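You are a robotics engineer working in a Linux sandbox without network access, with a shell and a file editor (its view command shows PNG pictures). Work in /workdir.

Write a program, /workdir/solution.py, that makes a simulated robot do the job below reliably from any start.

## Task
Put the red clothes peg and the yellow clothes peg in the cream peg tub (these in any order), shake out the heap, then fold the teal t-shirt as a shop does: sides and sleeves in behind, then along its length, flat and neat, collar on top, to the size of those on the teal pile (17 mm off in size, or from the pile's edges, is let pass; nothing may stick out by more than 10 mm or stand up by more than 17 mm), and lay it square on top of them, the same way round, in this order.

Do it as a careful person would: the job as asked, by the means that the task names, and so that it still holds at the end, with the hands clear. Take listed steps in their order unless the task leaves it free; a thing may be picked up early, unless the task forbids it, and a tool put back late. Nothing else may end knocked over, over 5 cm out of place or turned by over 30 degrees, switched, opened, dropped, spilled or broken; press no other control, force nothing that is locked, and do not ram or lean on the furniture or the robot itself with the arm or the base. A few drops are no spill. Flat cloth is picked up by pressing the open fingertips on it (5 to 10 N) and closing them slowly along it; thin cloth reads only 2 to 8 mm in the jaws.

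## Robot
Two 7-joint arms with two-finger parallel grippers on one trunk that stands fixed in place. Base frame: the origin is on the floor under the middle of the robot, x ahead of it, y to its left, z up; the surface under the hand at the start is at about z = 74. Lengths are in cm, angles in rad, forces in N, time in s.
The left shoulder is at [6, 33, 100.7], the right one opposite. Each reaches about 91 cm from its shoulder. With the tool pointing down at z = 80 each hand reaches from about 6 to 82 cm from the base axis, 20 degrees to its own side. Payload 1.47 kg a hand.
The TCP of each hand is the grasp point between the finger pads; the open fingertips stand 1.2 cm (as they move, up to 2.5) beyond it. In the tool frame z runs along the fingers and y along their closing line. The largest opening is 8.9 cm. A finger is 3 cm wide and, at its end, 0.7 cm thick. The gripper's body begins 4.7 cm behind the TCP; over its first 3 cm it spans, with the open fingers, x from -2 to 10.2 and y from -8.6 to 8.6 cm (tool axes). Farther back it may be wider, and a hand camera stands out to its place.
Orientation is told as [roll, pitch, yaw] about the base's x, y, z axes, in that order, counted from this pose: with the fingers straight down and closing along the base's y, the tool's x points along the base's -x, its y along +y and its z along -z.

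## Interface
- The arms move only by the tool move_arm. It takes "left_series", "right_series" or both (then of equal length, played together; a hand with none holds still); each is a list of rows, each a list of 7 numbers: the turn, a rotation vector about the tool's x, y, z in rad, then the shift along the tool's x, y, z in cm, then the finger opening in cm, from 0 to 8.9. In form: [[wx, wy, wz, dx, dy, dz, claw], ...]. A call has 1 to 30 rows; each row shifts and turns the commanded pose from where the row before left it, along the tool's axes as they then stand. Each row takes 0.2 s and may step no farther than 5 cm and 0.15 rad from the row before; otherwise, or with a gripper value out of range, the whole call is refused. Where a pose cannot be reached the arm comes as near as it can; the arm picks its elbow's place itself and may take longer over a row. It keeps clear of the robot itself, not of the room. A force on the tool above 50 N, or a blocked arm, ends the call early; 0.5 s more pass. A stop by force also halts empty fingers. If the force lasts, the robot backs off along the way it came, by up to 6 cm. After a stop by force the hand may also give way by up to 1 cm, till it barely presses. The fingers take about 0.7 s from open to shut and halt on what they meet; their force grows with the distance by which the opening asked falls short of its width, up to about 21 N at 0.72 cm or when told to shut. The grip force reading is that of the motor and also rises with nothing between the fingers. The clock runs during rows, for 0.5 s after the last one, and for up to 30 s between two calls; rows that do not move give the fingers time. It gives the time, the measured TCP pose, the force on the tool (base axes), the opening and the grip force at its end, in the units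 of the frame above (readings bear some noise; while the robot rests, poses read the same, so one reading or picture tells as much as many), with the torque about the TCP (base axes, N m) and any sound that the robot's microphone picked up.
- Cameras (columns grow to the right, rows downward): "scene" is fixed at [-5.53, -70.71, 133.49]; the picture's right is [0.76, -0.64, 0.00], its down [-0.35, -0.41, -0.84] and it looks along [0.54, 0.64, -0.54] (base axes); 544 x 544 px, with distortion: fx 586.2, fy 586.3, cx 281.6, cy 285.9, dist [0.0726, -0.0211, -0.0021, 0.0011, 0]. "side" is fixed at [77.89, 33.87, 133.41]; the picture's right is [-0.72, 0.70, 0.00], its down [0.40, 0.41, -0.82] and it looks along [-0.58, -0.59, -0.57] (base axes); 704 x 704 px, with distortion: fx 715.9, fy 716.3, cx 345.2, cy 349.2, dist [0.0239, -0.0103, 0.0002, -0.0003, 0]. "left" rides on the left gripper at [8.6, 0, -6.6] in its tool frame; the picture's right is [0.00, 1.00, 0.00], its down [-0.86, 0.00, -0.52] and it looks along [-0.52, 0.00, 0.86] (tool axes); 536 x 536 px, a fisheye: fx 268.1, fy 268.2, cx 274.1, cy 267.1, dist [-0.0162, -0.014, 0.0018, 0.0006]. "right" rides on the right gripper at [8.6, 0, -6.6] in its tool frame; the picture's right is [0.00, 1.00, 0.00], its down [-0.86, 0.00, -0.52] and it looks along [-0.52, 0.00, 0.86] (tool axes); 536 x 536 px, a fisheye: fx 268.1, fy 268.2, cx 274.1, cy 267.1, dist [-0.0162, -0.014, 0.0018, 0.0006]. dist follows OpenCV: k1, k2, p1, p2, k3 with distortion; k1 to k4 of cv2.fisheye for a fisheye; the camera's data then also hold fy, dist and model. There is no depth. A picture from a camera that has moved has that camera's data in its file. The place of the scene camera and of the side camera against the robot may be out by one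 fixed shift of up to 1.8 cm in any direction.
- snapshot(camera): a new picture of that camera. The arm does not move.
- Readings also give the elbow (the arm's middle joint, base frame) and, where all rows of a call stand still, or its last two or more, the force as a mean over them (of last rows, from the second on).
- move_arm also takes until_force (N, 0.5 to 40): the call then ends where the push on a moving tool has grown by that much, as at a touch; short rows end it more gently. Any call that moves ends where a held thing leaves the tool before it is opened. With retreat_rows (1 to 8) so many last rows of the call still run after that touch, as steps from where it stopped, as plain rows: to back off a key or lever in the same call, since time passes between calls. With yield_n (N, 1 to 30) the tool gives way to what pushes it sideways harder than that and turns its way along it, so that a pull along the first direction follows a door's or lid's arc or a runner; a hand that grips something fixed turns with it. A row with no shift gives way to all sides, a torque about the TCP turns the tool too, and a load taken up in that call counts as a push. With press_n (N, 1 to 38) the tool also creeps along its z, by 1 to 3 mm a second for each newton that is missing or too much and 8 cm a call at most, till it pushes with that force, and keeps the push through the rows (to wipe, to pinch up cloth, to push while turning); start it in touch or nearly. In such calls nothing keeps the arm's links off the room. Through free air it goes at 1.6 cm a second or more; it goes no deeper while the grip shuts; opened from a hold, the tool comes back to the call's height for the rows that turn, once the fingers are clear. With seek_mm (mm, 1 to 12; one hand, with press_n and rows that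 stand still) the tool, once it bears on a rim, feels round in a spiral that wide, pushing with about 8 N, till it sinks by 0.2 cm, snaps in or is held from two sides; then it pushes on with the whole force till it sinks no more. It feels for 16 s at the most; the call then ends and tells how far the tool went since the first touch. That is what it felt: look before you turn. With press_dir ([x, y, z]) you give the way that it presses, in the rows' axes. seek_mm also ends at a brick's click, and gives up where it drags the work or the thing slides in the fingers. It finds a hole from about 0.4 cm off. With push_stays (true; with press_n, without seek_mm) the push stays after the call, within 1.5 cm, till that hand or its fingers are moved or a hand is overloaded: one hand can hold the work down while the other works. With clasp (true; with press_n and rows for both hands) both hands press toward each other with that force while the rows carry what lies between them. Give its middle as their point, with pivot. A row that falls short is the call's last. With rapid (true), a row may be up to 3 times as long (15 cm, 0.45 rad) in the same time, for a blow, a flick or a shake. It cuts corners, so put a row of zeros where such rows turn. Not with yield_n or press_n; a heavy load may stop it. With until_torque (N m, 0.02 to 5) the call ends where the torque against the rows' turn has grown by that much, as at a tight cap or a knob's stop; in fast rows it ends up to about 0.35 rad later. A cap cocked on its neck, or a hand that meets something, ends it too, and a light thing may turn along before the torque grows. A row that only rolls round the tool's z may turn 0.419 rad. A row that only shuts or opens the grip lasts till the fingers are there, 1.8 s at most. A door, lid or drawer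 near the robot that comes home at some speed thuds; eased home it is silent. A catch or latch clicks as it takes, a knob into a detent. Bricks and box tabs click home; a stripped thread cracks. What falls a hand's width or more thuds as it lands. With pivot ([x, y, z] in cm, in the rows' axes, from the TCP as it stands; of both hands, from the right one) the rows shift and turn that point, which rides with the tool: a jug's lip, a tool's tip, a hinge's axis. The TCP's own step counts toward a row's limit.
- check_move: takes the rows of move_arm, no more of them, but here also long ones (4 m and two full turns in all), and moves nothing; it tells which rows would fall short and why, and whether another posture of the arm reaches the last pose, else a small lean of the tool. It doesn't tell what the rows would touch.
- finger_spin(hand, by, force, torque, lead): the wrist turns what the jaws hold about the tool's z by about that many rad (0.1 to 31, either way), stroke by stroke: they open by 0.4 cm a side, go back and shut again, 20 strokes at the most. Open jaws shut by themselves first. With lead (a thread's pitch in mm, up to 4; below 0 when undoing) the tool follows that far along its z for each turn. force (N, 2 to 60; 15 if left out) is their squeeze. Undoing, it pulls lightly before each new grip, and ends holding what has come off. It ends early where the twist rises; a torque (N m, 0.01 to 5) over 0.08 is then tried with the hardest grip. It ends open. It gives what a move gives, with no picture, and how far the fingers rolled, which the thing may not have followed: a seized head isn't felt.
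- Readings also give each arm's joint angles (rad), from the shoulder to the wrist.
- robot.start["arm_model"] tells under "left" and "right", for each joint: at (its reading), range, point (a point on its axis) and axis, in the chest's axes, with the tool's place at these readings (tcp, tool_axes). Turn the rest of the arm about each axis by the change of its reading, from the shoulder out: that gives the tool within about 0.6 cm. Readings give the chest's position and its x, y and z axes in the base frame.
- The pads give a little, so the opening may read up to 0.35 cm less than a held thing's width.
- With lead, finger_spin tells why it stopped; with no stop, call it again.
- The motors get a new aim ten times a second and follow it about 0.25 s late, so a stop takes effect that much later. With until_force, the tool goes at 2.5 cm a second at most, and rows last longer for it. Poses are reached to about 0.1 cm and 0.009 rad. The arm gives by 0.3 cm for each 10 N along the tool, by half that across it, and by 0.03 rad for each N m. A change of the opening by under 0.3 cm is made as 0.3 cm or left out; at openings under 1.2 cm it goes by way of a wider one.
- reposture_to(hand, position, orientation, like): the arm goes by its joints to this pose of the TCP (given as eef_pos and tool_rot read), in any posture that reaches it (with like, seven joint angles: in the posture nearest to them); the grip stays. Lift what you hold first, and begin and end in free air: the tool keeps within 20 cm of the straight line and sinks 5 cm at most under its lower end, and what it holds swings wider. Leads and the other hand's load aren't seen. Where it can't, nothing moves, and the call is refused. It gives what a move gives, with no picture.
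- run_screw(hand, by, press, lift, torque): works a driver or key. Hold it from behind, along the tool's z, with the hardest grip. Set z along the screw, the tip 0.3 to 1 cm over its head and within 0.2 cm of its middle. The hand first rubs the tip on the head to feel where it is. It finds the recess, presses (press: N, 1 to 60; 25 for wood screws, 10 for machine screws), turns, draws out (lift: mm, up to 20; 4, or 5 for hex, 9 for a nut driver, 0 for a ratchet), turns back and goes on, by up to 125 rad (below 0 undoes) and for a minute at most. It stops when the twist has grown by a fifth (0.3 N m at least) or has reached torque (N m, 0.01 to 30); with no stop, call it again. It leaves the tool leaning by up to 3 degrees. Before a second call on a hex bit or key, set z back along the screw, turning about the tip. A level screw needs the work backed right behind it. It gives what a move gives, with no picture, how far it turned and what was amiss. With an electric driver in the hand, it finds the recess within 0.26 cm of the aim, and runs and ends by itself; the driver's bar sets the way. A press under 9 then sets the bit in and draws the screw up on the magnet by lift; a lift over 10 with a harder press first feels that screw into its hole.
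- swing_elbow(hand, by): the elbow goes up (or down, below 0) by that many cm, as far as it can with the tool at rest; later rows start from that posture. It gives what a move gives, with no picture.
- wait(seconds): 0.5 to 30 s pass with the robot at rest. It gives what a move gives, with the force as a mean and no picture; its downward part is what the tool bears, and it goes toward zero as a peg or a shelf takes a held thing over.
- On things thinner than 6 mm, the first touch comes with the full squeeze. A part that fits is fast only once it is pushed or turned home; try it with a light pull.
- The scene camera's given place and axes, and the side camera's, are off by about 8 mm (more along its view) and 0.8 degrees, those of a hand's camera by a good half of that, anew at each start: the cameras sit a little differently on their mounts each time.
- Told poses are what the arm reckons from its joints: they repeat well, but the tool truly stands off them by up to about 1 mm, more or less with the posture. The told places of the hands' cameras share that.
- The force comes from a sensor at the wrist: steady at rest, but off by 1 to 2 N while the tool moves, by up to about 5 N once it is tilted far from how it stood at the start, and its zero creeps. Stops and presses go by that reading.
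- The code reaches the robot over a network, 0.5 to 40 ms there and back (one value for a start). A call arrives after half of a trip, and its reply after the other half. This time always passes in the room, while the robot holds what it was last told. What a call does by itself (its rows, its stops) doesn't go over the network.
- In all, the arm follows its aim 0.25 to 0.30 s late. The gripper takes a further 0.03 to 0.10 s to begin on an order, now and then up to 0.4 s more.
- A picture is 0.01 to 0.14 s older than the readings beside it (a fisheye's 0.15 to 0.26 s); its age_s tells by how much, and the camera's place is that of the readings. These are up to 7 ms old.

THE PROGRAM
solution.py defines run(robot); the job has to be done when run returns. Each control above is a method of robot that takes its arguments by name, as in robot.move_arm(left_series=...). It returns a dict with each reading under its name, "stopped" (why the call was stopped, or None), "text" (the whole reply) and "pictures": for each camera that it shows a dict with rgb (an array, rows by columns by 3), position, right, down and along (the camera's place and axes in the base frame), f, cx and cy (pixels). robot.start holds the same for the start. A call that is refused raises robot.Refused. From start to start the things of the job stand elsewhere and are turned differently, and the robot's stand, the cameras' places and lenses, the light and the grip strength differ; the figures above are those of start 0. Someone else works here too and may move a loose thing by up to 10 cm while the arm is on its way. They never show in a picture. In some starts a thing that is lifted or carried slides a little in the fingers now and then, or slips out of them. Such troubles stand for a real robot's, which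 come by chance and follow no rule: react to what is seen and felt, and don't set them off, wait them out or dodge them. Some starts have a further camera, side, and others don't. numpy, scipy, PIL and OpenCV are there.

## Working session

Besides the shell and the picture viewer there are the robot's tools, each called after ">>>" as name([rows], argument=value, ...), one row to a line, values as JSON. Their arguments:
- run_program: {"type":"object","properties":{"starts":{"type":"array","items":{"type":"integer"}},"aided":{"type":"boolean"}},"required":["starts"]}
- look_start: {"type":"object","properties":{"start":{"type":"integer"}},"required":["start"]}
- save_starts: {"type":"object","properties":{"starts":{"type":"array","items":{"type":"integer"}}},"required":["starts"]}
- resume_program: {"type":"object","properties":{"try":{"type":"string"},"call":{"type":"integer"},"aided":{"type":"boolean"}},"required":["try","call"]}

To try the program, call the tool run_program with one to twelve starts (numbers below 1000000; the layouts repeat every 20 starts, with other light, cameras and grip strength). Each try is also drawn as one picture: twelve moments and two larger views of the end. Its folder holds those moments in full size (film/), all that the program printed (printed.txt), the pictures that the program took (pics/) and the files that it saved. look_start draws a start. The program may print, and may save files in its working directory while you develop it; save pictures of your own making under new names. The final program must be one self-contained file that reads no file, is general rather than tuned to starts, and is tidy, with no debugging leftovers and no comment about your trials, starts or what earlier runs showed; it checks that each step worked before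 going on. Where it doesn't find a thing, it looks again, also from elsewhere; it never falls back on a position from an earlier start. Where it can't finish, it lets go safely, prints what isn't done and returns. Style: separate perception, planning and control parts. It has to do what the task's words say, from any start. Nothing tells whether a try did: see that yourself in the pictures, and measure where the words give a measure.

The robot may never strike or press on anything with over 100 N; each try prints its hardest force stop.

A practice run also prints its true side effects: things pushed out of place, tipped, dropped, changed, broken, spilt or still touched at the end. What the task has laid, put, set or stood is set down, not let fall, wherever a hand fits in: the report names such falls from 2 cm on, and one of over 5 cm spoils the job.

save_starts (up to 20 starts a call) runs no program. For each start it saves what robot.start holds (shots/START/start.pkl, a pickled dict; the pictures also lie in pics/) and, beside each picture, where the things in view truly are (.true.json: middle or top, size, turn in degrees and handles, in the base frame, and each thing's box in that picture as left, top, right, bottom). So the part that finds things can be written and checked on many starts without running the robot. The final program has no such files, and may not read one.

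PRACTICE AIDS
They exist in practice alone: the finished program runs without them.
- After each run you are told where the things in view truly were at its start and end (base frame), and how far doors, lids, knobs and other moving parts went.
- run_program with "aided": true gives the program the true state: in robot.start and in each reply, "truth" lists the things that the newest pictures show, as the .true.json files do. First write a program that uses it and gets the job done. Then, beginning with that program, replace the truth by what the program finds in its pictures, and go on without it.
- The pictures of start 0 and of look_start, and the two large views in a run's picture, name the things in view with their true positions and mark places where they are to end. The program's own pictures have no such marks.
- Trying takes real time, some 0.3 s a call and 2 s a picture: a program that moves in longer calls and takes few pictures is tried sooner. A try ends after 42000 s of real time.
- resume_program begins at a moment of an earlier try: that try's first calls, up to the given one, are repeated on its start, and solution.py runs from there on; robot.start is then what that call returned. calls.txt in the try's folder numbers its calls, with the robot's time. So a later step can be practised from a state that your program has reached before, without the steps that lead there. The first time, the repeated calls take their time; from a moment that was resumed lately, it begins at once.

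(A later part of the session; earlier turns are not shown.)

```bash
cd /workdir; cat src/p0_head.py src/p1_camera.py src/p2_things.py src/p3_shirt.py
```

```text
"""Pegs into their tub; the t-shirt shaken out, folded and laid on the pile.

Lengths are in cm and angles in rad, in the robot's base frame. The file has
four parts: perception, planning, control, and the job that ties them together.
"""
import itertools
from collections import namedtuple
from contextlib import suppress

import cv2
import numpy as np
from scipy.ndimage import maximum_filter1d
from scipy.optimize import least_squares, minimize
from scipy.spatial.transform import Rotation

PI = np.pi
LEFT, RIGHT = "left", "right"
HANDS = (LEFT, RIGHT)
SIDE = {LEFT: 1.0, RIGHT: -1.0}
AHEAD = np.array([1.0, 0.0])

TABLE, TABLE_EDGE = 74.0, 24.5
BOARD_TOP = TABLE + 0.8
BOARD_HALF = np.array([13.0, 17.0])
BOARD_CORNERS = BOARD_HALF * [(1, -1), (1, 1), (-1, 1), (-1, -1)]
BASIN_HEIGHT = 7.0
TUB_SIDE, TUB_HEIGHT, TUB_FLOOR = 9.5, 4.0, 0.4
PEG_LENGTH, PEG_HEIGHT = 7.2, 1.6
PILE_TOP = BOARD_TOP + 4.2
STACK_TOP = PILE_TOP + 2.5


class Unfinished(Exception):
    """A step of the job that could not be done."""


class Mishap(Exception):
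    """Something went wrong that another attempt may put right."""


def unit(vector):
    vector = np.asarray(vector, float)
    return vector / (np.linalg.norm(vector) + 1e-12)


def heading(vector):
    return float(np.arctan2(vector[1], vector[0]))


def towards(angle):
    return np.array([np.cos(angle), np.sin(angle)])


def left_of(vector):
    return np.array([-vector[1], vector[0]])


def wrapped(angle, period=2 * PI):
    return (angle + period / 2) % period - period / 2


def distance(a, b):
    return float(np.linalg.norm(np.subtract(a, b)))


class Place(namedtuple("Place", "origin angle")):
    """A frame on the table: its first axis points along `angle`."""

    @property
    def along(self):
        return towards(self.angle)

    @property
    def across(self):
        return left_of(self.along)

    def world(self, points):
        return self.origin + np.asarray(points, float) @ np.array([self.along, self.across])

    def local(self, points):
        return (np.asarray(points, float) - self.origin) @ np.array([self.along, self.across]).T


# ---------------------------------------------------------------------------
# Perception: cameras
# ---------------------------------------------------------------------------

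class Picture:
    """A hand camera's picture. `mount` is the camera's error on its mount: a turn and a shift in its own axes."""

    def __init__(self, data, mount=np.zeros(6), opening=8.9):
        self.data = data
        self.finger_at = 0.04 + 0.043 * opening
        self.rgb = data["rgb"]
        told = np.array([data["right"], data["down"], data["along"]], float).T
        self.axes = told @ Rotation.from_rotvec(mount[:3]).as_matrix()
        self.position = np.asarray(data["position"], float) + told @ mount[3:]
        self.focal = np.array([data["f"], data["fy"]])
        self.centre = np.array([data["cx"], data["cy"]])

    def _bent(self, angle):
        k, square = self.data["dist"], angle * angle
        return angle * (1 + square * (k[0] + square * (k[1] + square * (k[2] + square * k[3]))))

    def pixels(self, points):
        seen = (np.asarray(points, float) - self.position) @ self.axes
        radius = np.hypot(seen[..., 0], seen[..., 1]) + 1e-9
        angle = np.arctan2(radius, seen[..., 2])
        pixels = seen[..., :2] * (self._bent(angle) / radius)[..., None] * self.focal + self.centre
        return np.where((angle < 1.2)[..., None], pixels, -1e4)

    def bearings(self, pixels):
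        """Unit rays in the camera's own axes."""
        flat = (np.asarray(pixels, float) - self.centre) / self.focal
        bent = np.linalg.norm(flat, axis=-1) + 1e-9
        angle = bent.copy()
        for _ in range(5):
            angle += bent - self._bent(angle)
        return np.concatenate([flat * (np.sin(angle) / bent)[..., None], np.cos(angle)[..., None]], -1)

    def usable(self):
        """Pixels inside the fisheye's circle that do not show the gripper."""
        rows, columns = np.indices(self.rgb.shape[:2])
        x, y = (columns - self.centre[0]) / self.focal[0], (rows - self.centre[1]) / self.focal[1]
        gripper = (y > 0.62) | ((y > 0.16) & (np.abs(np.abs(x) - self.finger_at - 0.5 * (y - 0.16)) < 0.09 + 0.6 * (y - 0.16)))
        return ((np.hypot(x, y) < 1.06) & ~gripper).astype(np.uint8)


def matched_bearings(pictures):
    """Features that two pictures share, as (first picture, second picture, rays in the first, rays in the second)."""
    sift = cv2.SIFT_create(nfeatures=3000, contrastThreshold=0.006, enable_precise_upscale=True)
    rays, looks = [], []
    for picture in pictures:
        points, look = sift.detectAndCompute(cv2.cvtColor(picture.rgb, cv2.COLOR_RGB2GRAY), picture.usable())
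        rays.append(picture.bearings([point.pt for point in points]))
        looks.append(np.sqrt(look / (look.sum(1, keepdims=True) + 1e-6)))
    pairs = []
    for i, j in itertools.combinations(range(len(pictures)), 2):
        a, b = rays[i] @ pictures[i].axes.T, rays[j] @ pictures[j].axes.T
        base = unit(pictures[j].position - pictures[i].position)
        normals = np.cross(base, a)
        normals /= np.linalg.norm(normals, axis=1, keepdims=True)
        can_meet = (np.abs(normals @ b.T) < 0.06) & ((a @ base)[:, None] > b @ base - 0.05) & (a @ b.T > 0.7)
        unlike = np.where(can_meet, np.sqrt(np.maximum(2 - 2 * looks[i] @ looks[j].T, 0)), 2)
        own = np.arange(len(a))
        best, second = np.argsort(unlike, 1)[:, :2].T
        good = (unlike[own, best] < np.minimum(0.8 * unlike[own, second], 0.42)) & (unlike.argmin(0)[best] == own)
        pairs.append((i, j, rays[i][good], rays[j][best[good]]))
    return pairs


def calibrate_mount(shots):
    """The mount error that makes the features matched between one camera's pictures meet in space."""
    pairs = matched_bearings([Picture(shot) for shot in shots])

    def misses(mount):
        mounted = [Picture(shot, mount) for shot in shots]
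        out = []
        for i, j, first, second in pairs:
            a, b = first @ mounted[i].axes.T, second @ mounted[j].axes.T
            base = unit(mounted[j].position - mounted[i].position)
            spread = np.hypot(np.linalg.norm(np.cross(base, a), axis=1), np.linalg.norm(np.cross(base, b), axis=1))
            out.append(np.cross(a, b) @ base / (spread + 1e-6))
        return np.concatenate(out)

    expected = np.array([0.01, 0.01, 0.01, 0.5, 0.5, 0.5])
    mount = np.zeros(6)
    for noise in (0.015, 0.005, 0.002):
        fit = least_squares(lambda m: np.r_[misses(m) / noise, 0.5 * m / expected], mount, loss="cauchy", x_scale=expected)
        mount = fit.x
    return mount


class TopView:
    """A picture redrawn as seen from straight above, for things at height z, with the table's colour made grey."""

    def __init__(self, picture, z, x_range, y_range, cell=0.15):
        self.cell = cell
        self.corner = np.array([x_range[0], y_range[0]], float)
        x, y = np.meshgrid(np.arange(*x_range, cell), np.arange(*y_range, cell), indexing="ij")
        self.points = np.stack([x, y], -1)
        pixels = picture.pixels(np.stack([x, y, np.full_like(x, z)], -1)).astype(np.float32)
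        self.seen = cv2.remap(picture.usable(), pixels, None, cv2.INTER_NEAREST) > 0
        rgb = cv2.remap(picture.rgb, pixels, None, cv2.INTER_LINEAR).astype(np.float32)
        self.rgb = cv2.GaussianBlur(rgb / table_colour(picture), (0, 0), 0.12 / cell)

    def cells(self, points):
        return (np.asarray(points, float) - self.corner) / self.cell

    def sample(self, field, points):
        cells = self.cells(points).astype(np.float32).reshape(-1, 1, 2)[..., ::-1]
        values = cv2.remap(field, np.ascontiguousarray(cells), None, cv2.INTER_LINEAR, borderMode=cv2.BORDER_REPLICATE)
        return values.reshape(np.shape(points)[:-1])

    def patches(self, mask, least_area):
        """Connected parts of a mask, largest first."""
        count, labels, stats, _ = cv2.connectedComponentsWithStats(mask.astype(np.uint8))
        areas = stats[:, cv2.CC_STAT_AREA] * self.cell ** 2
        return [labels == k for k in sorted(range(1, count), key=lambda k: -areas[k]) if areas[k] >= least_area]

    def outline(self, mask):
        contours, _ = cv2.findContours(mask.astype(np.uint8), cv2.RETR_EXTERNAL, cv2.CHAIN_APPROX_NONE)
        return self.corner + max(contours, key=len)[:, 0, ::-1] * self.cell

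    def depth(self, mask):
        """Distance to the mask's edge: positive inside, negative outside."""
        inside = cv2.distanceTransform(mask.astype(np.uint8), cv2.DIST_L2, 5)
        outside = cv2.distanceTransform((~mask).astype(np.uint8), cv2.DIST_L2, 5)
        return np.where(mask, inside - 0.5, 0.5 - outside).astype(np.float32) * self.cell

    def grown(self, mask, by):
        size = 2 * int(round(abs(by) / self.cell)) + 1
        disc = cv2.getStructuringElement(cv2.MORPH_ELLIPSE, (size, size))
        return (cv2.dilate if by > 0 else cv2.erode)(mask.astype(np.uint8), disc) > 0

    def area(self, mask):
        return float(mask.sum()) * self.cell ** 2

    def coloured(self, colour, paler=0.0):
        """Where the view has a colour; `paler` lets weaker shades of yellow and red pass."""
        red, green, blue = np.moveaxis(self.rgb, -1, 0)
        cool = (green + blue) / 2
        if colour == "teal":
            return (red < 0.66 * cool) & (cool - red > 0.06) & self.seen
        masks = {
            "yellow": lambda: (blue < (0.6 + paler) * green) & (green > 0.7 * red),
            "red": lambda: (green < (0.57 + 0.7 * paler) * red) & (blue < 0.68 * red) & (blue > 0.8 * green),
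            "pink": lambda: (green < 0.72 * red) & (blue > 1.08 * green),
            "wood": lambda: (blue < 0.74 * red) & (green > 0.62 * red) & (green < red),
        }
        return masks[colour]() & (red > 0.25) & self.seen


def table_colour(picture):
    x, y = np.meshgrid(np.arange(26, 80, 1.0), np.arange(-70, 30, 1.0))
    pixels = picture.pixels(np.stack([x, y, np.full_like(x, TABLE)], -1)).astype(np.float32)
    seen = cv2.remap(picture.usable(), pixels, None, cv2.INTER_NEAREST) > 0
    colours = cv2.remap(picture.rgb, pixels, None, cv2.INTER_LINEAR)[seen].astype(np.float32) + 1
    plain = colours[colours.min(1) > 0.62 * colours.max(1)]
    return np.median(plain if len(plain) > 20 else colours, axis=0)


class Edge:
    """A line with the thing on its left, to be matched with a field that is +1 on the thing and -1 beside it."""

    def __init__(self, *lines, margin=0.8):
        points, inward = [], []
        for a, b in (pair for line in lines for pair in zip(line, line[1:])):
            count = int(np.ceil(distance(a, b) / 0.8))
            points += [np.add(a, np.subtract(b, a) * (k + 0.5) / count) for k in range(count)]
            inward += [left_of(unit(np.subtract(b, a)))] * count
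        self.points = np.array(points)
        self.probes = np.array([self.points + margin * np.array(inward), self.points - margin * np.array(inward)])

    def match(self, view, field, place):
        inside, outside = view.sample(field, place.world(self.probes))
        return float(np.mean(inside - outside) / 2)

    def settle(self, view, field, place):
        """The best matching frame near `place`."""
        middle = self.points.mean(0)

        def shifted(frame):
            return Place(frame.world(-middle), frame.angle)

        start = Place(place.world(middle), place.angle)
        return shifted(refined(start, lambda frame: -self.match(view, field, shifted(frame)), 0.4, 0.04))

    def search(self, view, field, angles):
        """The best matching frame anywhere in the view."""
        stride = int(round(0.45 / view.cell))
        coarse, middle = np.ascontiguousarray(field[::stride, ::stride]), self.points.mean(0)
        found = []
        for angle in angles:
            cells = np.round(Place(np.zeros(2), angle).world(self.probes - middle) / (stride * view.cell)).astype(int)
            radius = np.abs(cells).max()
            kernel = np.zeros((2 * radius + 1,) * 2, np.float32)
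            for side, weight in zip(cells + radius, (1, -1)):
                np.add.at(kernel, tuple(side.T), weight)
            score = cv2.filter2D(coarse, -1, kernel, borderType=cv2.BORDER_REPLICATE)
            at = view.points[::stride, ::stride][np.unravel_index(score.argmax(), score.shape)]
            found.append((score.max(), Place(Place(at, angle).world(-middle), angle)))
        return self.settle(view, field, max(found, key=lambda item: item[0])[1])


def refined(place, cost, shift, turn):
    """The frame near `place` with the least cost."""
    start = np.array([*place.origin, place.angle])
    simplex = start + np.vstack([np.zeros(3), np.diag([shift, shift, turn])])
    options = dict(initial_simplex=simplex, xatol=4e-3, fatol=1e-4)
    best = minimize(lambda q: cost(Place(q[:2], q[2])), start, method="Nelder-Mead", options=options).x
    return Place(best[:2], best[2])

# ---------------------------------------------------------------------------
# Perception: pegs, tub, board and pile
# ---------------------------------------------------------------------------

WORK_X, WORK_Y = (20, 80), (-82, 10)
Pile = namedtuple("Pile", "place length width")


def box_around(points):
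    """Smallest rectangle round the points: its frame (first axis along the long side), length and width."""
    corners = cv2.boxPoints(cv2.minAreaRect(points.astype(np.float32))).astype(float)
    short, long = sorted((corners[1] - corners[0], corners[2] - corners[1]), key=np.linalg.norm)
    return Place(corners.mean(0), heading(long)), np.linalg.norm(long), np.linalg.norm(short)


def cloth_patches(view, least_area=40):
    """Teal patches with the print on them filled in."""
    teal = view.coloured("teal")
    yellow = view.coloured("yellow", 0.1)
    cloth = teal | (yellow & view.grown(view.grown(teal, 2.2), -2.2))
    patches = []
    for patch in view.patches(view.grown(view.grown(cloth, 0.3), -0.3), least_area):
        for hole in view.patches(~patch, 0)[1:]:
            if view.area(hole) < 3 or yellow[hole].mean() > 0.3:
                patch = patch | hole
        patches.append(patch)
    return patches


def find_peg(picture, colour, floor=BOARD_TOP):
    """The peg's frame, first axis along it; None if it is not in view."""
    view = TopView(picture, floor + 0.6 * PEG_HEIGHT, WORK_X, WORK_Y, 0.1)
    mask = view.coloured(colour)
    for patch in cloth_patches(view):
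        mask &= ~patch
    for patch in view.patches(view.grown(view.grown(mask, 0.6), -0.6), 3.0):
        points = view.points[patch]
        _, length, width = box_around(points)
        if abs(length - PEG_LENGTH) < 1.8 and width < 3.6:
            frame = Place(points.mean(0), heading(np.linalg.svd(points - points.mean(0), full_matrices=False)[2][0]))
            along = frame.local(points)[:, 0]
            return Place(frame.world([(along.min() + along.max()) / 2, 0]), frame.angle)
    return None


def find_tub(picture):
    """The tub's frame, from the bright line of its square rim; None if it is not in view."""
    view = TopView(picture, BOARD_TOP + TUB_HEIGHT, WORK_X, WORK_Y)
    pale = view.rgb.min(-1)
    ridge = cv2.morphologyEx(pale, cv2.MORPH_TOPHAT, cv2.getStructuringElement(cv2.MORPH_ELLIPSE, (9, 9)))
    ridge = cv2.GaussianBlur(np.minimum(ridge, 0.15) * (pale > 0.6) * view.seen, (0, 0), 1.0)
    half, steps = TUB_SIDE / 2 - 0.15, np.linspace(-3.4, 3.4, 18)
    sides = np.array([Place(np.zeros(2), k * PI / 2).world([(half, s) for s in steps]) for k in range(4)])

    def support(place):
        return np.sqrt(view.sample(ridge, place.world(sides)).mean(1)).mean()

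    guesses = []
    for angle in np.arange(0, PI / 2, 0.07):
        score = 0
        for side in Place(np.zeros(2), angle).world(sides):
            kernel = np.zeros((91, 91), np.float32)
            kernel[tuple(np.round(side / view.cell + 45).astype(int).T)] = 1 / len(side)
            score = score + np.sqrt(np.maximum(cv2.filter2D(ridge, -1, kernel), 0))
        guesses.append(Place(view.points[np.unravel_index(score.argmax(), score.shape)], angle))
    place = refined(max(guesses, key=support), lambda place: -support(place), 0.3, 0.04)
    return place if support(place) > 0.17 else None


def peg_in_tub(picture, tub, colour):
    view = TopView(picture, BOARD_TOP + TUB_FLOOR + 0.6 * PEG_HEIGHT, WORK_X, WORK_Y)
    inside = np.abs(tub.local(view.points)).max(-1) < TUB_SIDE / 2 - 0.8
    return view.area(view.coloured(colour, 0.1) & inside) > 1.0


def find_board(picture):
    """The board's frame, first axis along its short side and away from the robot; None if it is not in view."""
    view = TopView(picture, BOARD_TOP, WORK_X, WORK_Y)
    wood = view.grown(view.grown(view.coloured("wood"), -0.3), 0.3)
    bare = (view.rgb.min(-1) > 0.86 * view.rgb.max(-1)) & view.seen
    field = cv2.GaussianBlur(wood.astype(np.float32) - bare, (0, 0), 2)
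    rim = Edge([BOARD_CORNERS[k % 4] for k in range(5)], margin=0.5)
    place = rim.search(view, field, np.arange(-PI / 2, PI / 2, 0.04))
    return place if rim.match(view, field, place) > 0.3 else None


def find_pile(picture, board, top=PILE_TOP):
    """The pile on the board, its frame pointing to the collar (the print is nearer the other end); None if not seen."""
    view = TopView(picture, top - 1.2, WORK_X, (-85, 40))
    for patch in cloth_patches(view, 250):
        place, length, width = box_around(view.points[patch])
        if distance(place.origin, board.origin) < 16 and length < 30:
            on_print = view.points[patch & view.coloured("yellow")]
            if len(on_print) and place.local(on_print.mean(0))[0] > 0:
                place = Place(place.origin, wrapped(place.angle + PI))
            return Pile(place, length, width)
    return None


def pile_outline(pictures, pile, top):
    """The outline that pictures taken from above the pile's corners agree on, and so free of parallax."""
    x, y = pile.place.origin
    views = [TopView(picture, top - 2.2, (x - 20, x + 20), (y - 18, y + 18), 0.1) for picture in pictures]
    masks = [(cloth_patches(view, 250) or [~view.seen])[0] | ~view.seen for view in views]
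    return views[0].outline(np.all(masks, 0) & np.any([view.seen for view in views], 0))


def squared_up(pile, outline):
    """The pile with its frame and size fitted to the straight sides of its outline."""
    along, across = pile.place.local(outline).T
    beside = np.abs(along) < 0.3 * pile.length
    (slope_a, left), (slope_b, right) = (np.polyfit(along[side], across[side], 1) for side in (beside & (across > 0), beside & (across < 0)))
    frame = Place(pile.place.world([0, (left + right) / 2]), pile.place.angle + (slope_a + slope_b) / 2)
    along, across = frame.local(outline).T
    near, far = np.median(along[(along < 0) & (np.abs(across) < 0.3 * pile.width)]), along.max()
    return Pile(Place(frame.world([(near + far) / 2, 0]), frame.angle), far - near, left - right)


def overhang(outline, pile):
    """How far an outline reaches beyond the pile's edges at most."""
    return float((np.abs(pile.place.local(outline)) - np.array([pile.length, pile.width]) / 2).max())


def find_basin(picture):
    """Points along the rim of the pink washing tub; none if it is not in view."""
    view = TopView(picture, TABLE + BASIN_HEIGHT, (20, 90), (-10, 60), 0.3)
    patches = view.patches(view.coloured("pink"), 30)
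    return view.outline(patches[0]) if patches else np.empty((0, 2))


# ---------------------------------------------------------------------------
# Perception: the shirt
# ---------------------------------------------------------------------------

# The flat shirt's outline in its own frame, which starts at the hem's middle and points to the collar.
HALF_WIDTH, SHIRT_LENGTH = 15.9, 43.5
PRINT_AT = (27.0, 0.0)
OUTLINE_PLAY = 1.5
TOP = Edge([(40.3, -12.5), (43.5, -5.3), (42.3, -2.7), (42, 0), (42.3, 2.7), (43.5, 5.3), (40.3, 12.5)],
           [(21, HALF_WIDTH), (11, HALF_WIDTH)], [(11, -HALF_WIDTH), (21, -HALF_WIDTH)], margin=OUTLINE_PLAY)
Lying = namedtuple("Lying", "place hem flat face_up")


def frame_of_hem(ends):
    return Place(ends.mean(0), heading(ends[1] - ends[0]) + PI / 2)


class Silhouette:
    """The loose shirt's outline on the table, as far as several pictures agree on it."""

    def __init__(self, pictures, board):
        views = [TopView(picture, TABLE + 0.4, (12, 84), (-42, 42)) for picture in pictures]
        self.view = view = views[0]
        yellow = [each.coloured("yellow") for each in views]
        cloth = [each.coloured("teal") | each.coloured("yellow", 0.1) for each in views]
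        agreed = np.any(cloth, 0) & np.all([mask | ~each.seen for mask, each in zip(cloth, views)], 0)
        on_board = board.local(view.points)
        off_board = (np.abs(on_board) > BOARD_HALF + 0.5).any(-1) & (on_board[..., 1] > 0)
        patches = view.patches(view.grown(view.grown(agreed & off_board, 0.45), -0.45), 40)
        if not patches:
            raise Mishap("the shirt is not in view")
        mask = ~view.patches(~patches[0], 0)[0]
        self.outline = view.outline(mask)
        self.points = view.points[mask]
        self.printed = view.points[mask & np.any(yellow, 0)]
        self.field = np.clip(view.depth(mask) / OUTLINE_PLAY, -1, 1)

    def corners(self, arm=26):
        """Indices of the outline's sharp outward turns, judged over `arm` points to each side."""
        ahead = np.roll(self.outline, -arm, 0) - self.outline
        directions = np.arctan2(ahead[:, 1], ahead[:, 0])
        turns = wrapped(directions - np.roll(directions, arm))
        return np.flatnonzero((turns > 0.7) & (turns == maximum_filter1d(turns, arm, mode="wrap")))

    def hem(self, arm=50):
        """The hem's ends: square corners a shirt's width apart on a straight edge. None if there are none."""
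        found = []
        for i, j in itertools.permutations(self.corners(), 2):
            ends, last = self.outline[[i, j]], (j - i) % len(self.outline)
            local = Place(ends[0], heading(ends[1] - ends[0])).local(np.roll(self.outline, -i, 0))
            length, bow = local[last, 0], np.abs(local[:last, 1]).max()
            if 26 < length < 34.5 and bow < 3.2 and self.print_fits(frame_of_hem(ends)):
                slants = [abs(heading(side) - PI / 2) for side in (local[-arm], local[(last + arm) % len(local)] - local[last])]
                if max(slants) < 0.7:
                    found.append((abs(length - 2 * HALF_WIDTH) / 4 + bow / 2 + sum(slants), ends))
        return min(found, key=lambda item: item[0])[1] if found else None

    def print_area(self, chosen=slice(None)):
        return len(self.printed[chosen]) * self.view.cell ** 2

    def print_fits(self, shirt):
        return self.print_area() < 10 or distance(shirt.local(self.printed.mean(0)), PRINT_AT) < 11

    def lying(self):
        """How the shirt lies; None while its hem is not free."""
        hem = self.hem()
        if hem is None:
            return None
        by_hem = frame_of_hem(hem)
        by_top = TOP.settle(self.view, self.field, by_hem)
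        if TOP.match(self.view, self.field, by_top) > 0.78 and distance(by_hem.origin, by_top.origin) < 2.5:
            place = Place(by_hem.origin, heading(by_top.world([SHIRT_LENGTH, 0]) - by_hem.origin))
            return Lying(place, hem, True, self.print_area() > 10)
        return Lying(by_hem, hem, False, self.fish_faces_left(by_hem))

    def fish_faces_left(self, shirt):
        """True of a shirt on its back, also with its top turned over: the printed fish's body is left of the axis."""
        across = shirt.local(self.printed)[:, 1]
        if self.print_area() > 20:
            across -= (across.min() + across.max()) / 2
        return self.print_area(np.abs(across - 2.6) < 1.5) > self.print_area(np.abs(across + 2.6) < 1.5)

    def extent(self, frame, axis, low, high):
        """Least and greatest reach along one axis of a frame, typical of the band from `low` to `high` on the other."""
        local = frame.local(self.points)
        bands = [local[np.abs(local[:, 1 - axis] - at) < 0.3, axis] for at in np.linspace(low, high, 7)]
        reaches = [(band.min(), band.max()) for band in bands if len(band)]
        if len(reaches) < 4:
            raise Mishap("the shirt does not lie where it should")
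        return np.median(reaches, axis=0)

    def outward(self, tip):
        """The way in which a corner of the outline points."""
        near = self.points[np.linalg.norm(self.points - tip, axis=1) < 4.5]
        return unit(tip - near.mean(0))
```

```bash
cd /workdir; cat src/p4_paths.py src/p5_plans.py
```

```text
# ---------------------------------------------------------------------------
# Planning: poses and paths
# ---------------------------------------------------------------------------

ROW_TIME = 0.2
FINGER_LENGTH, FINGER_THICKNESS, WRIST_TO_TIPS = 2.45, 0.7, 27.1
WIDE, WIDE_SHORTER = 8.9, 1.25
CAMERA_ON_TOOL = np.array([8.6, 0.0, -6.6])
POINTING_DOWN = np.diag([-1.0, 1.0, -1.0])
SHOULDER = {LEFT: np.array([6.0, 33.0, 100.7]), RIGHT: np.array([6.0, -33.0, 100.7])}
UPRIGHT = np.zeros(2)


class Pose(namedtuple("Pose", "x y z yaw lean_x lean_y opening")):
    """A hand: the place of its fingertips, its turn about the vertical, the way and angle that its fingers lean."""

    @staticmethod
    def of(at, z, yaw, lean=UPRIGHT, opening=0.0):
        return Pose(*at, z, yaw, *lean, opening)

    @staticmethod
    def of_tool(tcp, axes, near_yaw, opening):
        lean = unit(axes[:2, 2]) * np.arccos(np.clip(-axes[2, 2], -1, 1))
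        turn = Rotation.from_rotvec([-lean[1], lean[0], 0]).as_matrix() @ axes @ POINTING_DOWN
        tips = tcp + FINGER_LENGTH * axes[:, 2]
        return Pose.of(tips[:2], tips[2], near_yaw + wrapped(heading(turn[:, 0]) - near_yaw), lean, opening)

    @staticmethod
    def of_camera(camera, yaw, lean=UPRIGHT):
        axes = Pose.of((0, 0), 0, yaw, lean).axes
        return Pose.of_tool(camera - axes @ CAMERA_ON_TOOL, axes, yaw, WIDE)

    @property
    def at(self):
        return np.array([self.x, self.y])

    @property
    def lean(self):
        return np.array([self.lean_x, self.lean_y])

    @property
    def axes(self):
        turn = Rotation.from_rotvec([self.lean_y, -self.lean_x, 0]) * Rotation.from_rotvec([0, 0, self.yaw])
        return turn.as_matrix() @ POINTING_DOWN

    @property
    def tcp(self):
        return np.array(self[:3]) - FINGER_LENGTH * self.axes[:, 2]

    def but(self, at=None, lean=None, **changes):
        if at is not None:
            changes.update(x=at[0], y=at[1])
        if lean is not None:
            changes.update(lean_x=lean[0], lean_y=lean[1])
        return self._replace(**changes)

    def moved(self, by=(0, 0), up=0.0):
        return self.but(at=self.at + by, z=self.z + up)

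    def by_finger(self, side):
        """The pose that has its finger on that side where this one has the middle between the fingers."""
        closing = self.axes[:, 1]
        shift = -closing * np.sign(closing[:2] @ side) * self.opening / 2
        return self.moved(shift[:2], shift[2])


def azimuth(hand, at):
    return heading(np.subtract(at[:2], SHOULDER[hand][:2]))


def yaw_for(hand, at, camera):
    """The yaw within the wrist's range that puts the hand's camera on the given side."""
    return azimuth(hand, at) + (heading(camera) + PI - azimuth(hand, at)) % (2 * PI)


def yaw_margin(hand, at, yaw):
    return PI - 0.1 - abs(yaw - azimuth(hand, at) - PI)


def in_reach(hand, pose):
    """Whether the wrist is neither too far from the shoulder nor too near."""
    fingers = pose.axes[:, 2]
    wrist = np.array(pose[:3]) - WRIST_TO_TIPS * fingers - SHOULDER[hand]
    stretch = np.hypot(wrist @ fingers, np.linalg.norm(np.cross(wrist, fingers)) - 7.6)
    return stretch <= 63.5 and np.linalg.norm(wrist) >= 22.5


def within_reach(hand, pose):
    """The pose, leaning just enough more to be in reach."""
    away = towards(azimuth(hand, pose.at))
    leaning = (pose.but(lean=pose.lean + extra * away) for extra in sorted(0.05 * np.arange(-14, 21), key=abs))
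    return next((each for each in leaning if in_reach(hand, each)), pose)


def eased(routes, speed):
    """Evenly timed poses along the hands' routes, in step with each other, with a soft start and stop."""
    routes = {hand: np.array(route) for hand, route in routes.items()}
    legs = np.array([np.diff(route, axis=0) for route in routes.values()])
    shifts = np.linalg.norm(legs[..., :3], axis=-1) / (speed * ROW_TIME)
    turns = (np.abs(legs[..., 3]) + np.linalg.norm(legs[..., 4:6], axis=-1)) / min(0.012 * speed, 0.21)
    marks = np.r_[0, np.cumsum(np.maximum(shifts, turns).max(0) + 1e-6)]
    times = np.linspace(0, 1, max(3, int(np.ceil(marks[-1]))) + 1)[1:]
    done = marks[-1] * (times - 0.85 * np.sin(2 * PI * times) / (2 * PI))
    return {hand: [Pose(*row) for row in np.transpose([np.interp(done, marks, column) for column in route.T])]
            for hand, route in routes.items()}


def straight(start, end, rows):
    return [Pose(*row) for row in np.linspace(start, end, rows + 1)[1:]]


def in_short_steps(paths, most_shift, most_turn):
    """The hands' paths with poses put in wherever a step is too long for one row."""
    steps = np.array([np.diff(path, axis=0) for path in paths.values()])
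    turns = np.abs(steps[..., 3]) + np.linalg.norm(steps[..., 4:6], axis=-1)
    shifts = np.linalg.norm(steps[..., :3], axis=-1) + FINGER_LENGTH * turns
    parts = np.maximum(shifts / most_shift, turns / most_turn).max(0).astype(int) + 1
    return {hand: [pose for a, b, rows in zip(path, path[1:], parts) for pose in straight(a, b, rows)]
            for hand, path in paths.items()}


def rows_along(poses):
    """The rows of move_arm that lead from the first pose through the others."""
    return [[*map(float, Rotation.from_matrix(a.axes.T @ b.axes).as_rotvec()), *map(float, a.axes.T @ (b.tcp - a.tcp)),
             float(np.clip(b.opening, 0, WIDE))] for a, b in zip(poses, poses[1:])]


def pinch_lean(pinch, opening):
    """The lean that keeps the outer finger on the table while the inner one rests on thick cloth."""
    return pinch.sweep * np.arcsin(min(pinch.bite.thickness / (opening + FINGER_THICKNESS), np.sin(pinch.bite.most_lean)))


def closing_path(start, pinch):
    """Shuts the fingers slowly; with a sweep, the hand follows so that the inner finger stays put."""
    inner, creep = start.by_finger(-pinch.sweep), 0.01 * towards(start.yaw)
    path = []
    for row, opening in enumerate([start.opening] * 2 + list(np.linspace(start.opening, 1.4, 4)[1:]) + [0.0] * 2):
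        lean = start.lean + pinch_lean(pinch, opening) - pinch_lean(pinch, start.opening)
        pose = inner.but(lean=lean, opening=max(opening, 0.4)).by_finger(pinch.sweep)
        path.append(pose.moved(creep * row).but(opening=opening))
    return path


def fold_path(hand, start, fold, rows):
    """An arch from the hand's place to its mirror image beyond the crease, the wrist going ahead of the fingers."""
    way, off = unit(fold.landing - fold.pinch.at), start.at - fold.pinch.at
    radius = distance(fold.landing, fold.pinch.at) / 2 - off @ way
    arch = [start.but(at=start.at + way * radius * (1 - np.cos(PI * t)),
                      lean=start.lean - (start.lean + way * fold.lean) * min(3 * t, 1),
                      z=start.z + (TABLE + fold.height - start.z) * t + 0.9 * radius * np.sin(PI * t))
            for t in np.r_[np.linspace(0, 1, rows + 1)[1:-1], 0.985, 1]]
    return [within_reach(hand, pose) for pose in arch]


def stroke_path(hand, start, way, height, length, opening=2.5):
    """Lets go of an edge and draws the rear finger over it, which smooths out the crimp of the pinch."""
    rise = opening * np.sin(np.linalg.norm(start.lean))
    z = TABLE + height
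    steps = [(0, start.z + rise, 1), (0.02, start.z + rise, 1), (0.3 * length, z + 0.8 * rise, 0.8),
             (0.65 * length, z + 0.6 * rise, 0.6), (length, z + 0.4 * rise, 0.4), (length + 1, z + 4, 0.2), (length + 1, z + 8, 0)]
    path = [start.but(z=start.z + rise / 2, opening=opening / 2 + 0.1)]
    path += [start.but(at=start.at + way * s, z=level, lean=start.lean * share, opening=opening) for s, level, share in steps]
    return [within_reach(hand, pose).by_finger(-way) for pose in path]


# ---------------------------------------------------------------------------
# Planning: where to pinch the shirt, and how to hold it
# ---------------------------------------------------------------------------

# How cloth is taken: the opening, the thickness under the inner finger, the most that the fingers may lean,
# from how far inside the hand comes down, and the least gap that shows that all layers are caught.
Bite = namedtuple("Bite", "opening thickness most_lean way_in least_gap", defaults=(0.0, 0.0, 7.0, 0.08))
# The fingers meet `at`; the outer one comes in along `sweep` (zero: both close in); the camera is best on side `camera`.
Pinch = namedtuple("Pinch", "at sweep camera bite floor", defaults=(Bite(3.2), TABLE))
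Fold = namedtuple("Fold", "pinch landing height lean")

HEM_AT = 68.5
CREASE, HEM_CREASE = 9.4, 8.85
SLEEVE_HEIGHTS = (1.5, 2.3)
HEM_SHORT = 2.0
SHOULDER_GRIP, SHOULDER_DEPTH = 7.0, 3.4
GRIP_FROM_COLLAR, GRIP_DEPTH = 5.6, 2.6
PAT_HEIGHT = 0.4
PILE_IN_REACH = np.array([43.0, -37.0])


def pinch_pose(hand, pinch, camera):
    z, opening = pinch.floor + 0.55 + 0.38 * pinch.bite.thickness, pinch.bite.opening
    inner = Pose.of(pinch.at, z, yaw_for(hand, pinch.at, camera), pinch_lean(pinch, opening), opening)
    return inner.by_finger(pinch.sweep)


class Workspace:
    """The free table between the board and the washing tub; the shirt is laid along the first axis of `lane`."""

    def __init__(self, board, basin):
        self.board = board
        self.basin = cv2.convexHull(basin.astype(np.float32)) if len(basin) else None
        rightmost = board.world(BOARD_CORNERS)[:, 1].max() + 25.5
        for slant in np.arange(0, -0.3, -0.01):
            self.lane = Place(np.array([25.0, max(-2.0 + 12 * slant, rightmost)]) - 25.0 * towards(slant), slant)
            corner, side = (self.from_basin(self.lane.world([along, HALF_WIDTH])) for along in (HEM_AT - 2.2, 48))
            if corner > 6.3 and side > 2.0:
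                break

    def from_basin(self, point):
        return np.inf if self.basin is None else -cv2.pointPolygonTest(self.basin, tuple(map(float, point)), True)

    def can_pinch(self, point):
        off_board = (np.abs(self.board.local(point)) - BOARD_HALF).max() > 2.5
        return TABLE_EDGE < point[0] < 72 and point[1] < 38 and off_board and self.from_basin(point) > 3.0

    def pinch_poses(self, pinches, turns=dict.fromkeys(HANDS, 0.0)):
        """The open hands just above the cloth, their cameras clear and their wrists free to go on by `turns`."""
        sides = (1, -1) if distance(pinches[LEFT].at, pinches[RIGHT].at) > 18 else (1,)

        def merit(hand, at, camera):
            yaw = yaw_for(hand, at, camera)
            later = yaw_margin(hand, self.lane.world([30, 0]), yaw + turns[hand])
            clear = min(self.from_basin(at + camera * out) for out in (4, 7, 10)) > 1.0
            return min(yaw_margin(hand, at, yaw), later, 0.15), clear

        poses = {}
        for hand, pinch in pinches.items():
            camera = max((side * pinch.camera for side in sides), key=lambda camera: merit(hand, pinch.at, camera))
            poses[hand] = pinch_pose(hand, pinch, camera)
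        return poses

    def plan_hold(self, pinches, lane):
        """Pinch poses for a two-handed hold that is to stand across a lane, and that hold."""
        line = pinches[LEFT].at - pinches[RIGHT].at
        turns = {hand: wrapped(heading(SIDE[hand] * line) - heading(pinch.camera)) - line_turn(pinches) + lane.angle
                 for hand, pinch in pinches.items()}
        starts = self.pinch_poses(pinches, turns)
        return starts, Hold(lane, float(np.linalg.norm(line)), {hand: starts[hand].yaw + turns[hand] for hand in HANDS})


def line_turn(points):
    """How far the line from the right hand's point to the left hand's is turned from lying straight across."""
    return wrapped(heading(points[LEFT].at - points[RIGHT].at) - PI / 2)


class Hold(namedtuple("Hold", "lane span yaws")):
    """Two hands on the cloth, side by side across a lane: how far apart they are, and their yaws."""

    def pose(self, hand, along, z):
        return Pose.of(self.lane.world([along, SIDE[hand] * self.span / 2]), z, self.yaws[hand])

    def route(self, *points):
        return {hand: [within_reach(hand, self.pose(hand, *point)) for point in points] for hand in HANDS}

    def lift_route(self, starts, along, z):
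        """From the pinches up to a point of the lane, turning about the middle between the hands."""
        middle = (np.mean([pose.at for pose in starts.values()], 0) + self.lane.world([along, 0])) / 2
        back = (line_turn(starts) - self.lane.angle) / 2
        halfway = Hold(Place(middle, self.lane.angle + back), self.span, {hand: yaw + back for hand, yaw in self.yaws.items()})
        return {hand: [starts[hand].moved(up=5), halfway.pose(hand, 0, (TABLE + z) / 2), self.pose(hand, along, z)]
                for hand in HANDS}


def side_by_side(first, second):
    """Two pinches, the one farther left for the left hand."""
    return dict(zip(HANDS, sorted((first, second), key=lambda pinch: -pinch.at[1])))


def end_pinches(seen, workspace, other_pair):
    """Pinches on the two farthest tips of crumpled cloth; with `other_pair`, on its third corner and the tip nearer to that."""
    outline = np.array([point for point in seen.outline[::3] if workspace.can_pinch(point)])
    if len(outline) < 10:
        raise Unfinished("the shirt lies out of reach")
    apart = np.linalg.norm(outline[:, None] - outline, axis=-1)
    tips = outline[list(np.unravel_index(apart.argmax(), apart.shape))]
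    if other_pair:
        corner = outline[np.abs((outline - tips[0]) @ left_of(unit(tips[1] - tips[0]))).argmax()]
        pairs = [pair for pair in ((corner, tips[0]), (corner, tips[1])) if distance(*pair) > 18]
        tips = min(pairs, key=lambda pair: distance(*pair), default=tips)
    return side_by_side(*[Pinch(tip - 1.2 * seen.outward(tip), np.zeros(2), seen.outward(tip)) for tip in tips])


def hem_pinches(hem, face_up):
    """Pinches on the hem's corners, shared out so that the shirt comes down on its face when laid away from the robot."""
    shirt = frame_of_hem(hem)
    pinches = [Pinch(corner + 2.05 * shirt.along - 1.2 * side * shirt.across, shirt.along, side * shirt.across, Bite(3.4))
               for side, corner in zip((1, -1), hem)]
    return dict(zip(HANDS if face_up else HANDS[::-1], pinches))


def changed_over(pinches):
    return {LEFT: pinches[RIGHT], RIGHT: pinches[LEFT]}


def hands_would_cross(pinches):
    def stretch(shared_out):
        return max(distance(pinch.at, SHOULDER[hand][:2]) for hand, pinch in shared_out.items())

    return abs(line_turn(pinches)) > 1.85 or stretch(pinches) > max(67, stretch(changed_over(pinches)))


def ready_to_fold(lying, lane):
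    if lying is None or lying.face_up or not lying.flat or distance(*lying.hem) < 28.5:
        return False
    return distance(lying.place.origin, lane.world([HEM_AT, 0])) < 3.5 and abs(wrapped(lying.place.angle - lane.angle - PI)) < 0.15


def side_fold(seen, shirt, side):
    """Folds for the hem's corner and the sleeve that turn one side in; the side left of the shirt's axis comes second."""
    inward, second = -side * shirt.across, side > 0
    outline = shirt.local(seen.outline)
    sleeve = outline[(outline[:, 0] > 28) & (outline[:, 0] < 37)]
    tip = sleeve[np.argmax(side * sleeve[:, 1])]
    corner_across = seen.extent(shirt, 1, 2, 4)[int(second)] - side * 1.7
    corner = (seen.extent(shirt, 0, corner_across - 0.8, corner_across + 0.8)[0] + 1.7, corner_across)
    far, near = (RIGHT, LEFT) if second else (LEFT, RIGHT)
    grips = {far: (corner, HEM_CREASE, 1.1, 0.2),
             near: (tip - (0, side * 2.2), CREASE, SLEEVE_HEIGHTS[int(second)], 0.6)}
    folds = {}
    for hand, (point, line, height, lean) in grips.items():
        pinch = Pinch(shirt.world(point), inward, -shirt.along, Bite(3.0))
        folds[hand] = Fold(pinch, pinch.at + inward * (2 * (side * point[1] - line) - 0.6), height, lean)
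    return folds


def collar_reach(seen, frame):
    """How far the neck's two points lie along a frame that points to the collar."""
    return np.mean([seen.extent(frame, 0, across - 0.6, across + 0.6)[1] for across in (-5.3, 5.3)])


def length_fold(seen, shirt):
    """Folds for both hands that bring the narrowed shirt's shoulders, flaps and all, over to its hem."""
    hem_middle, chest_middle = seen.extent(shirt, 1, 3, 10).mean(), seen.extent(shirt, 1, 30, 39).mean()
    crease = (collar_reach(seen, shirt) - HEM_SHORT + seen.extent(shirt, 0, hem_middle - 7, hem_middle + 7)[0]) / 2
    folds = {}
    for hand, side in SIDE.items():
        across = chest_middle - side * SHOULDER_GRIP
        along = seen.extent(shirt, 0, across - 1, across + 1)[1] - SHOULDER_DEPTH
        at = shirt.world([along, across])
        bite = Bite(np.clip(at[0] - TABLE_EDGE, 3.0, SHOULDER_DEPTH + 1.2), thickness=0.3, most_lean=0.06, least_gap=0.25)
        pinch = Pinch(at, -shirt.along, -side * shirt.across, bite)
        folds[hand] = Fold(pinch, shirt.world([2 * crease - along, across - chest_middle + hem_middle]), 2.2, 0.28)
    return folds


def packet_frame(seen, shirt):
    """The folded shirt's frame, from its middle toward its collar, and its length."""
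    collar, crease = seen.extent(shirt, 0, -6, 6)
    near, far = (np.array([along, seen.extent(shirt, 1, along - 2, along + 2).mean()]) for along in (crease - 4, collar + 6))
    frame = Place(shirt.world(near), shirt.angle + heading(far - near))
    ends = [seen.extent(frame, 0, -6, 6)[0], collar_reach(seen, frame)]
    return Place(frame.world([np.mean(ends), 0]), wrapped(frame.angle)), np.ptp(ends)


def packet_is_neat(seen, shirt):
    """Whether the folded shirt shows its print and has about the size of those on the pile."""
    packet, length = packet_frame(seen, shirt)
    widths = [np.ptp(seen.extent(packet, 1, along, along + 3)) for along in (-8.5, -2, 4)]
    return seen.print_area() > 35 and 20.5 < length < 23.8 and 16.5 < min(widths) and max(widths) < 19.7


def packet_pinches(seen, packet, along):
    """Pinches on the sides near the collar: with these and the crease, all folds are held while the packet hangs."""
    edges = seen.extent(packet, 1, along - 1.5, along + 1.5)
    bite = Bite(GRIP_DEPTH + 1.8, thickness=1.1, most_lean=0.55, way_in=-2.0, least_gap=0.48)
    return side_by_side(*[Pinch(packet.world([along, edge - side * GRIP_DEPTH]), -side * packet.across, packet.along, bite)
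                          for side, edge in zip((-1, 1), edges)])


# Ways of the hands with the packet, from the pinch and to the release: how far along and how high the fingertips are,
# how far the fingers lean inward, how far they are rolled with the hanging packet, and the slack left between them.
LIFTING = ((-1, TABLE + 6, 0.6, 0.25, 0.1), (-5, TABLE + 12, 0.8, 0.7, 0.8), (-10, TABLE + 17.5, 0.95, 1.2, 1.4),
           (-11, TABLE + 25, 0.95, 1.35, 1.5))
STACKING = ((-17, PILE_TOP + 21, 0.95, 1.35, 1.5), (-17, PILE_TOP + 16, 0.95, 1.3, 1.5), (-9.6, PILE_TOP + 11, 0.9, 0.85, 1.2),
            (-2.8, PILE_TOP + 4.6, 0.75, 0.3, 0.6), (0, PILE_TOP + 1.7, 0.6, 0, 0.1), (0, PILE_TOP + 1.5, 0.6, -0.15, -0.4))


def packet_route(lane, span, steps):
    return {hand: [Pose.of(lane.world([along, side * (span - slack) / 2]), z, lane.angle + PI - side * roll, -side * lean * lane.across)
                   for along, z, lean, roll, slack in steps] for hand, side in SIDE.items()}


def leaving_path(start, outward):
    """Draws the lower finger out from under the packet's edge, on the level, and rises."""
    tilt = np.linalg.norm(start.lean)
    return [start.but(opening=opening).moved(outward * (opening * np.cos(tilt) / 2 + out), opening * np.sin(tilt) / 2 + up)
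            for opening, out, up in ((2.5, 0, 0), (5, 0, 0), (5, 0.1, 0.1), (5, 0.5, 2), (5, 1, 6), (5, 1, 10))]


def pat_path(pile, along):
    """The right hand's way for a pat on each side of the stack, on two spread fingertips."""
    spots = [Pose.of(pile.world([along, across]), PILE_TOP, pile.angle + PI, opening=4.5) for across in (4.7, -4.7)]
    return [spot.moved(up=up) for spot in spots for up in (5.5, 2.4, 0.9, PAT_HEIGHT, PAT_HEIGHT, 2.4, 5.5)]


def corner_views(pile):
    """The right hand's poses with its camera above the pile's near right corner and its far left one."""
    corner = np.array([pile.length, pile.width]) / 2
    return [Pose.of_camera(np.r_[pile.place.world(side * corner), PILE_TOP + 29], pile.place.angle + yaw)
            for side, yaw in ((-1, PI / 2), (1, PI))]


def board_shift(board, pile, packet):
    """The shift of the board that brings the pile within reach of both hands; a steeper slant would turn the board."""
    wanted = (PILE_IN_REACH - pile.origin) @ np.array([board.along, board.across]).T
    room = board.local(packet.points)[:, 1].min() - BOARD_HALF[1] - 3.3
    across = max(min(wanted[1], room), 0.0)
    return board.along * np.clip(wanted[0], -0.2 * across, 0.2 * across) + board.across * across


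def push_route(board, shift):
    """The right hand's way down beside the board, along with it on two spread fingers, and up again."""
    way = board.across * np.sign(shift @ board.across)
    contact = board.origin - way * (BOARD_HALF[1] + 1.3)
    touching = Pose.of(contact, TABLE + 0.25 - WIDE_SHORTER, yaw_for(RIGHT, contact, -way), opening=WIDE)
    end = touching.moved(shift)
    return ([touching.moved(-2.2 * way, 16), touching.moved(-2.2 * way)], [touching, end],
            [end.moved(-way), end.moved(-2 * way, 16)])
```

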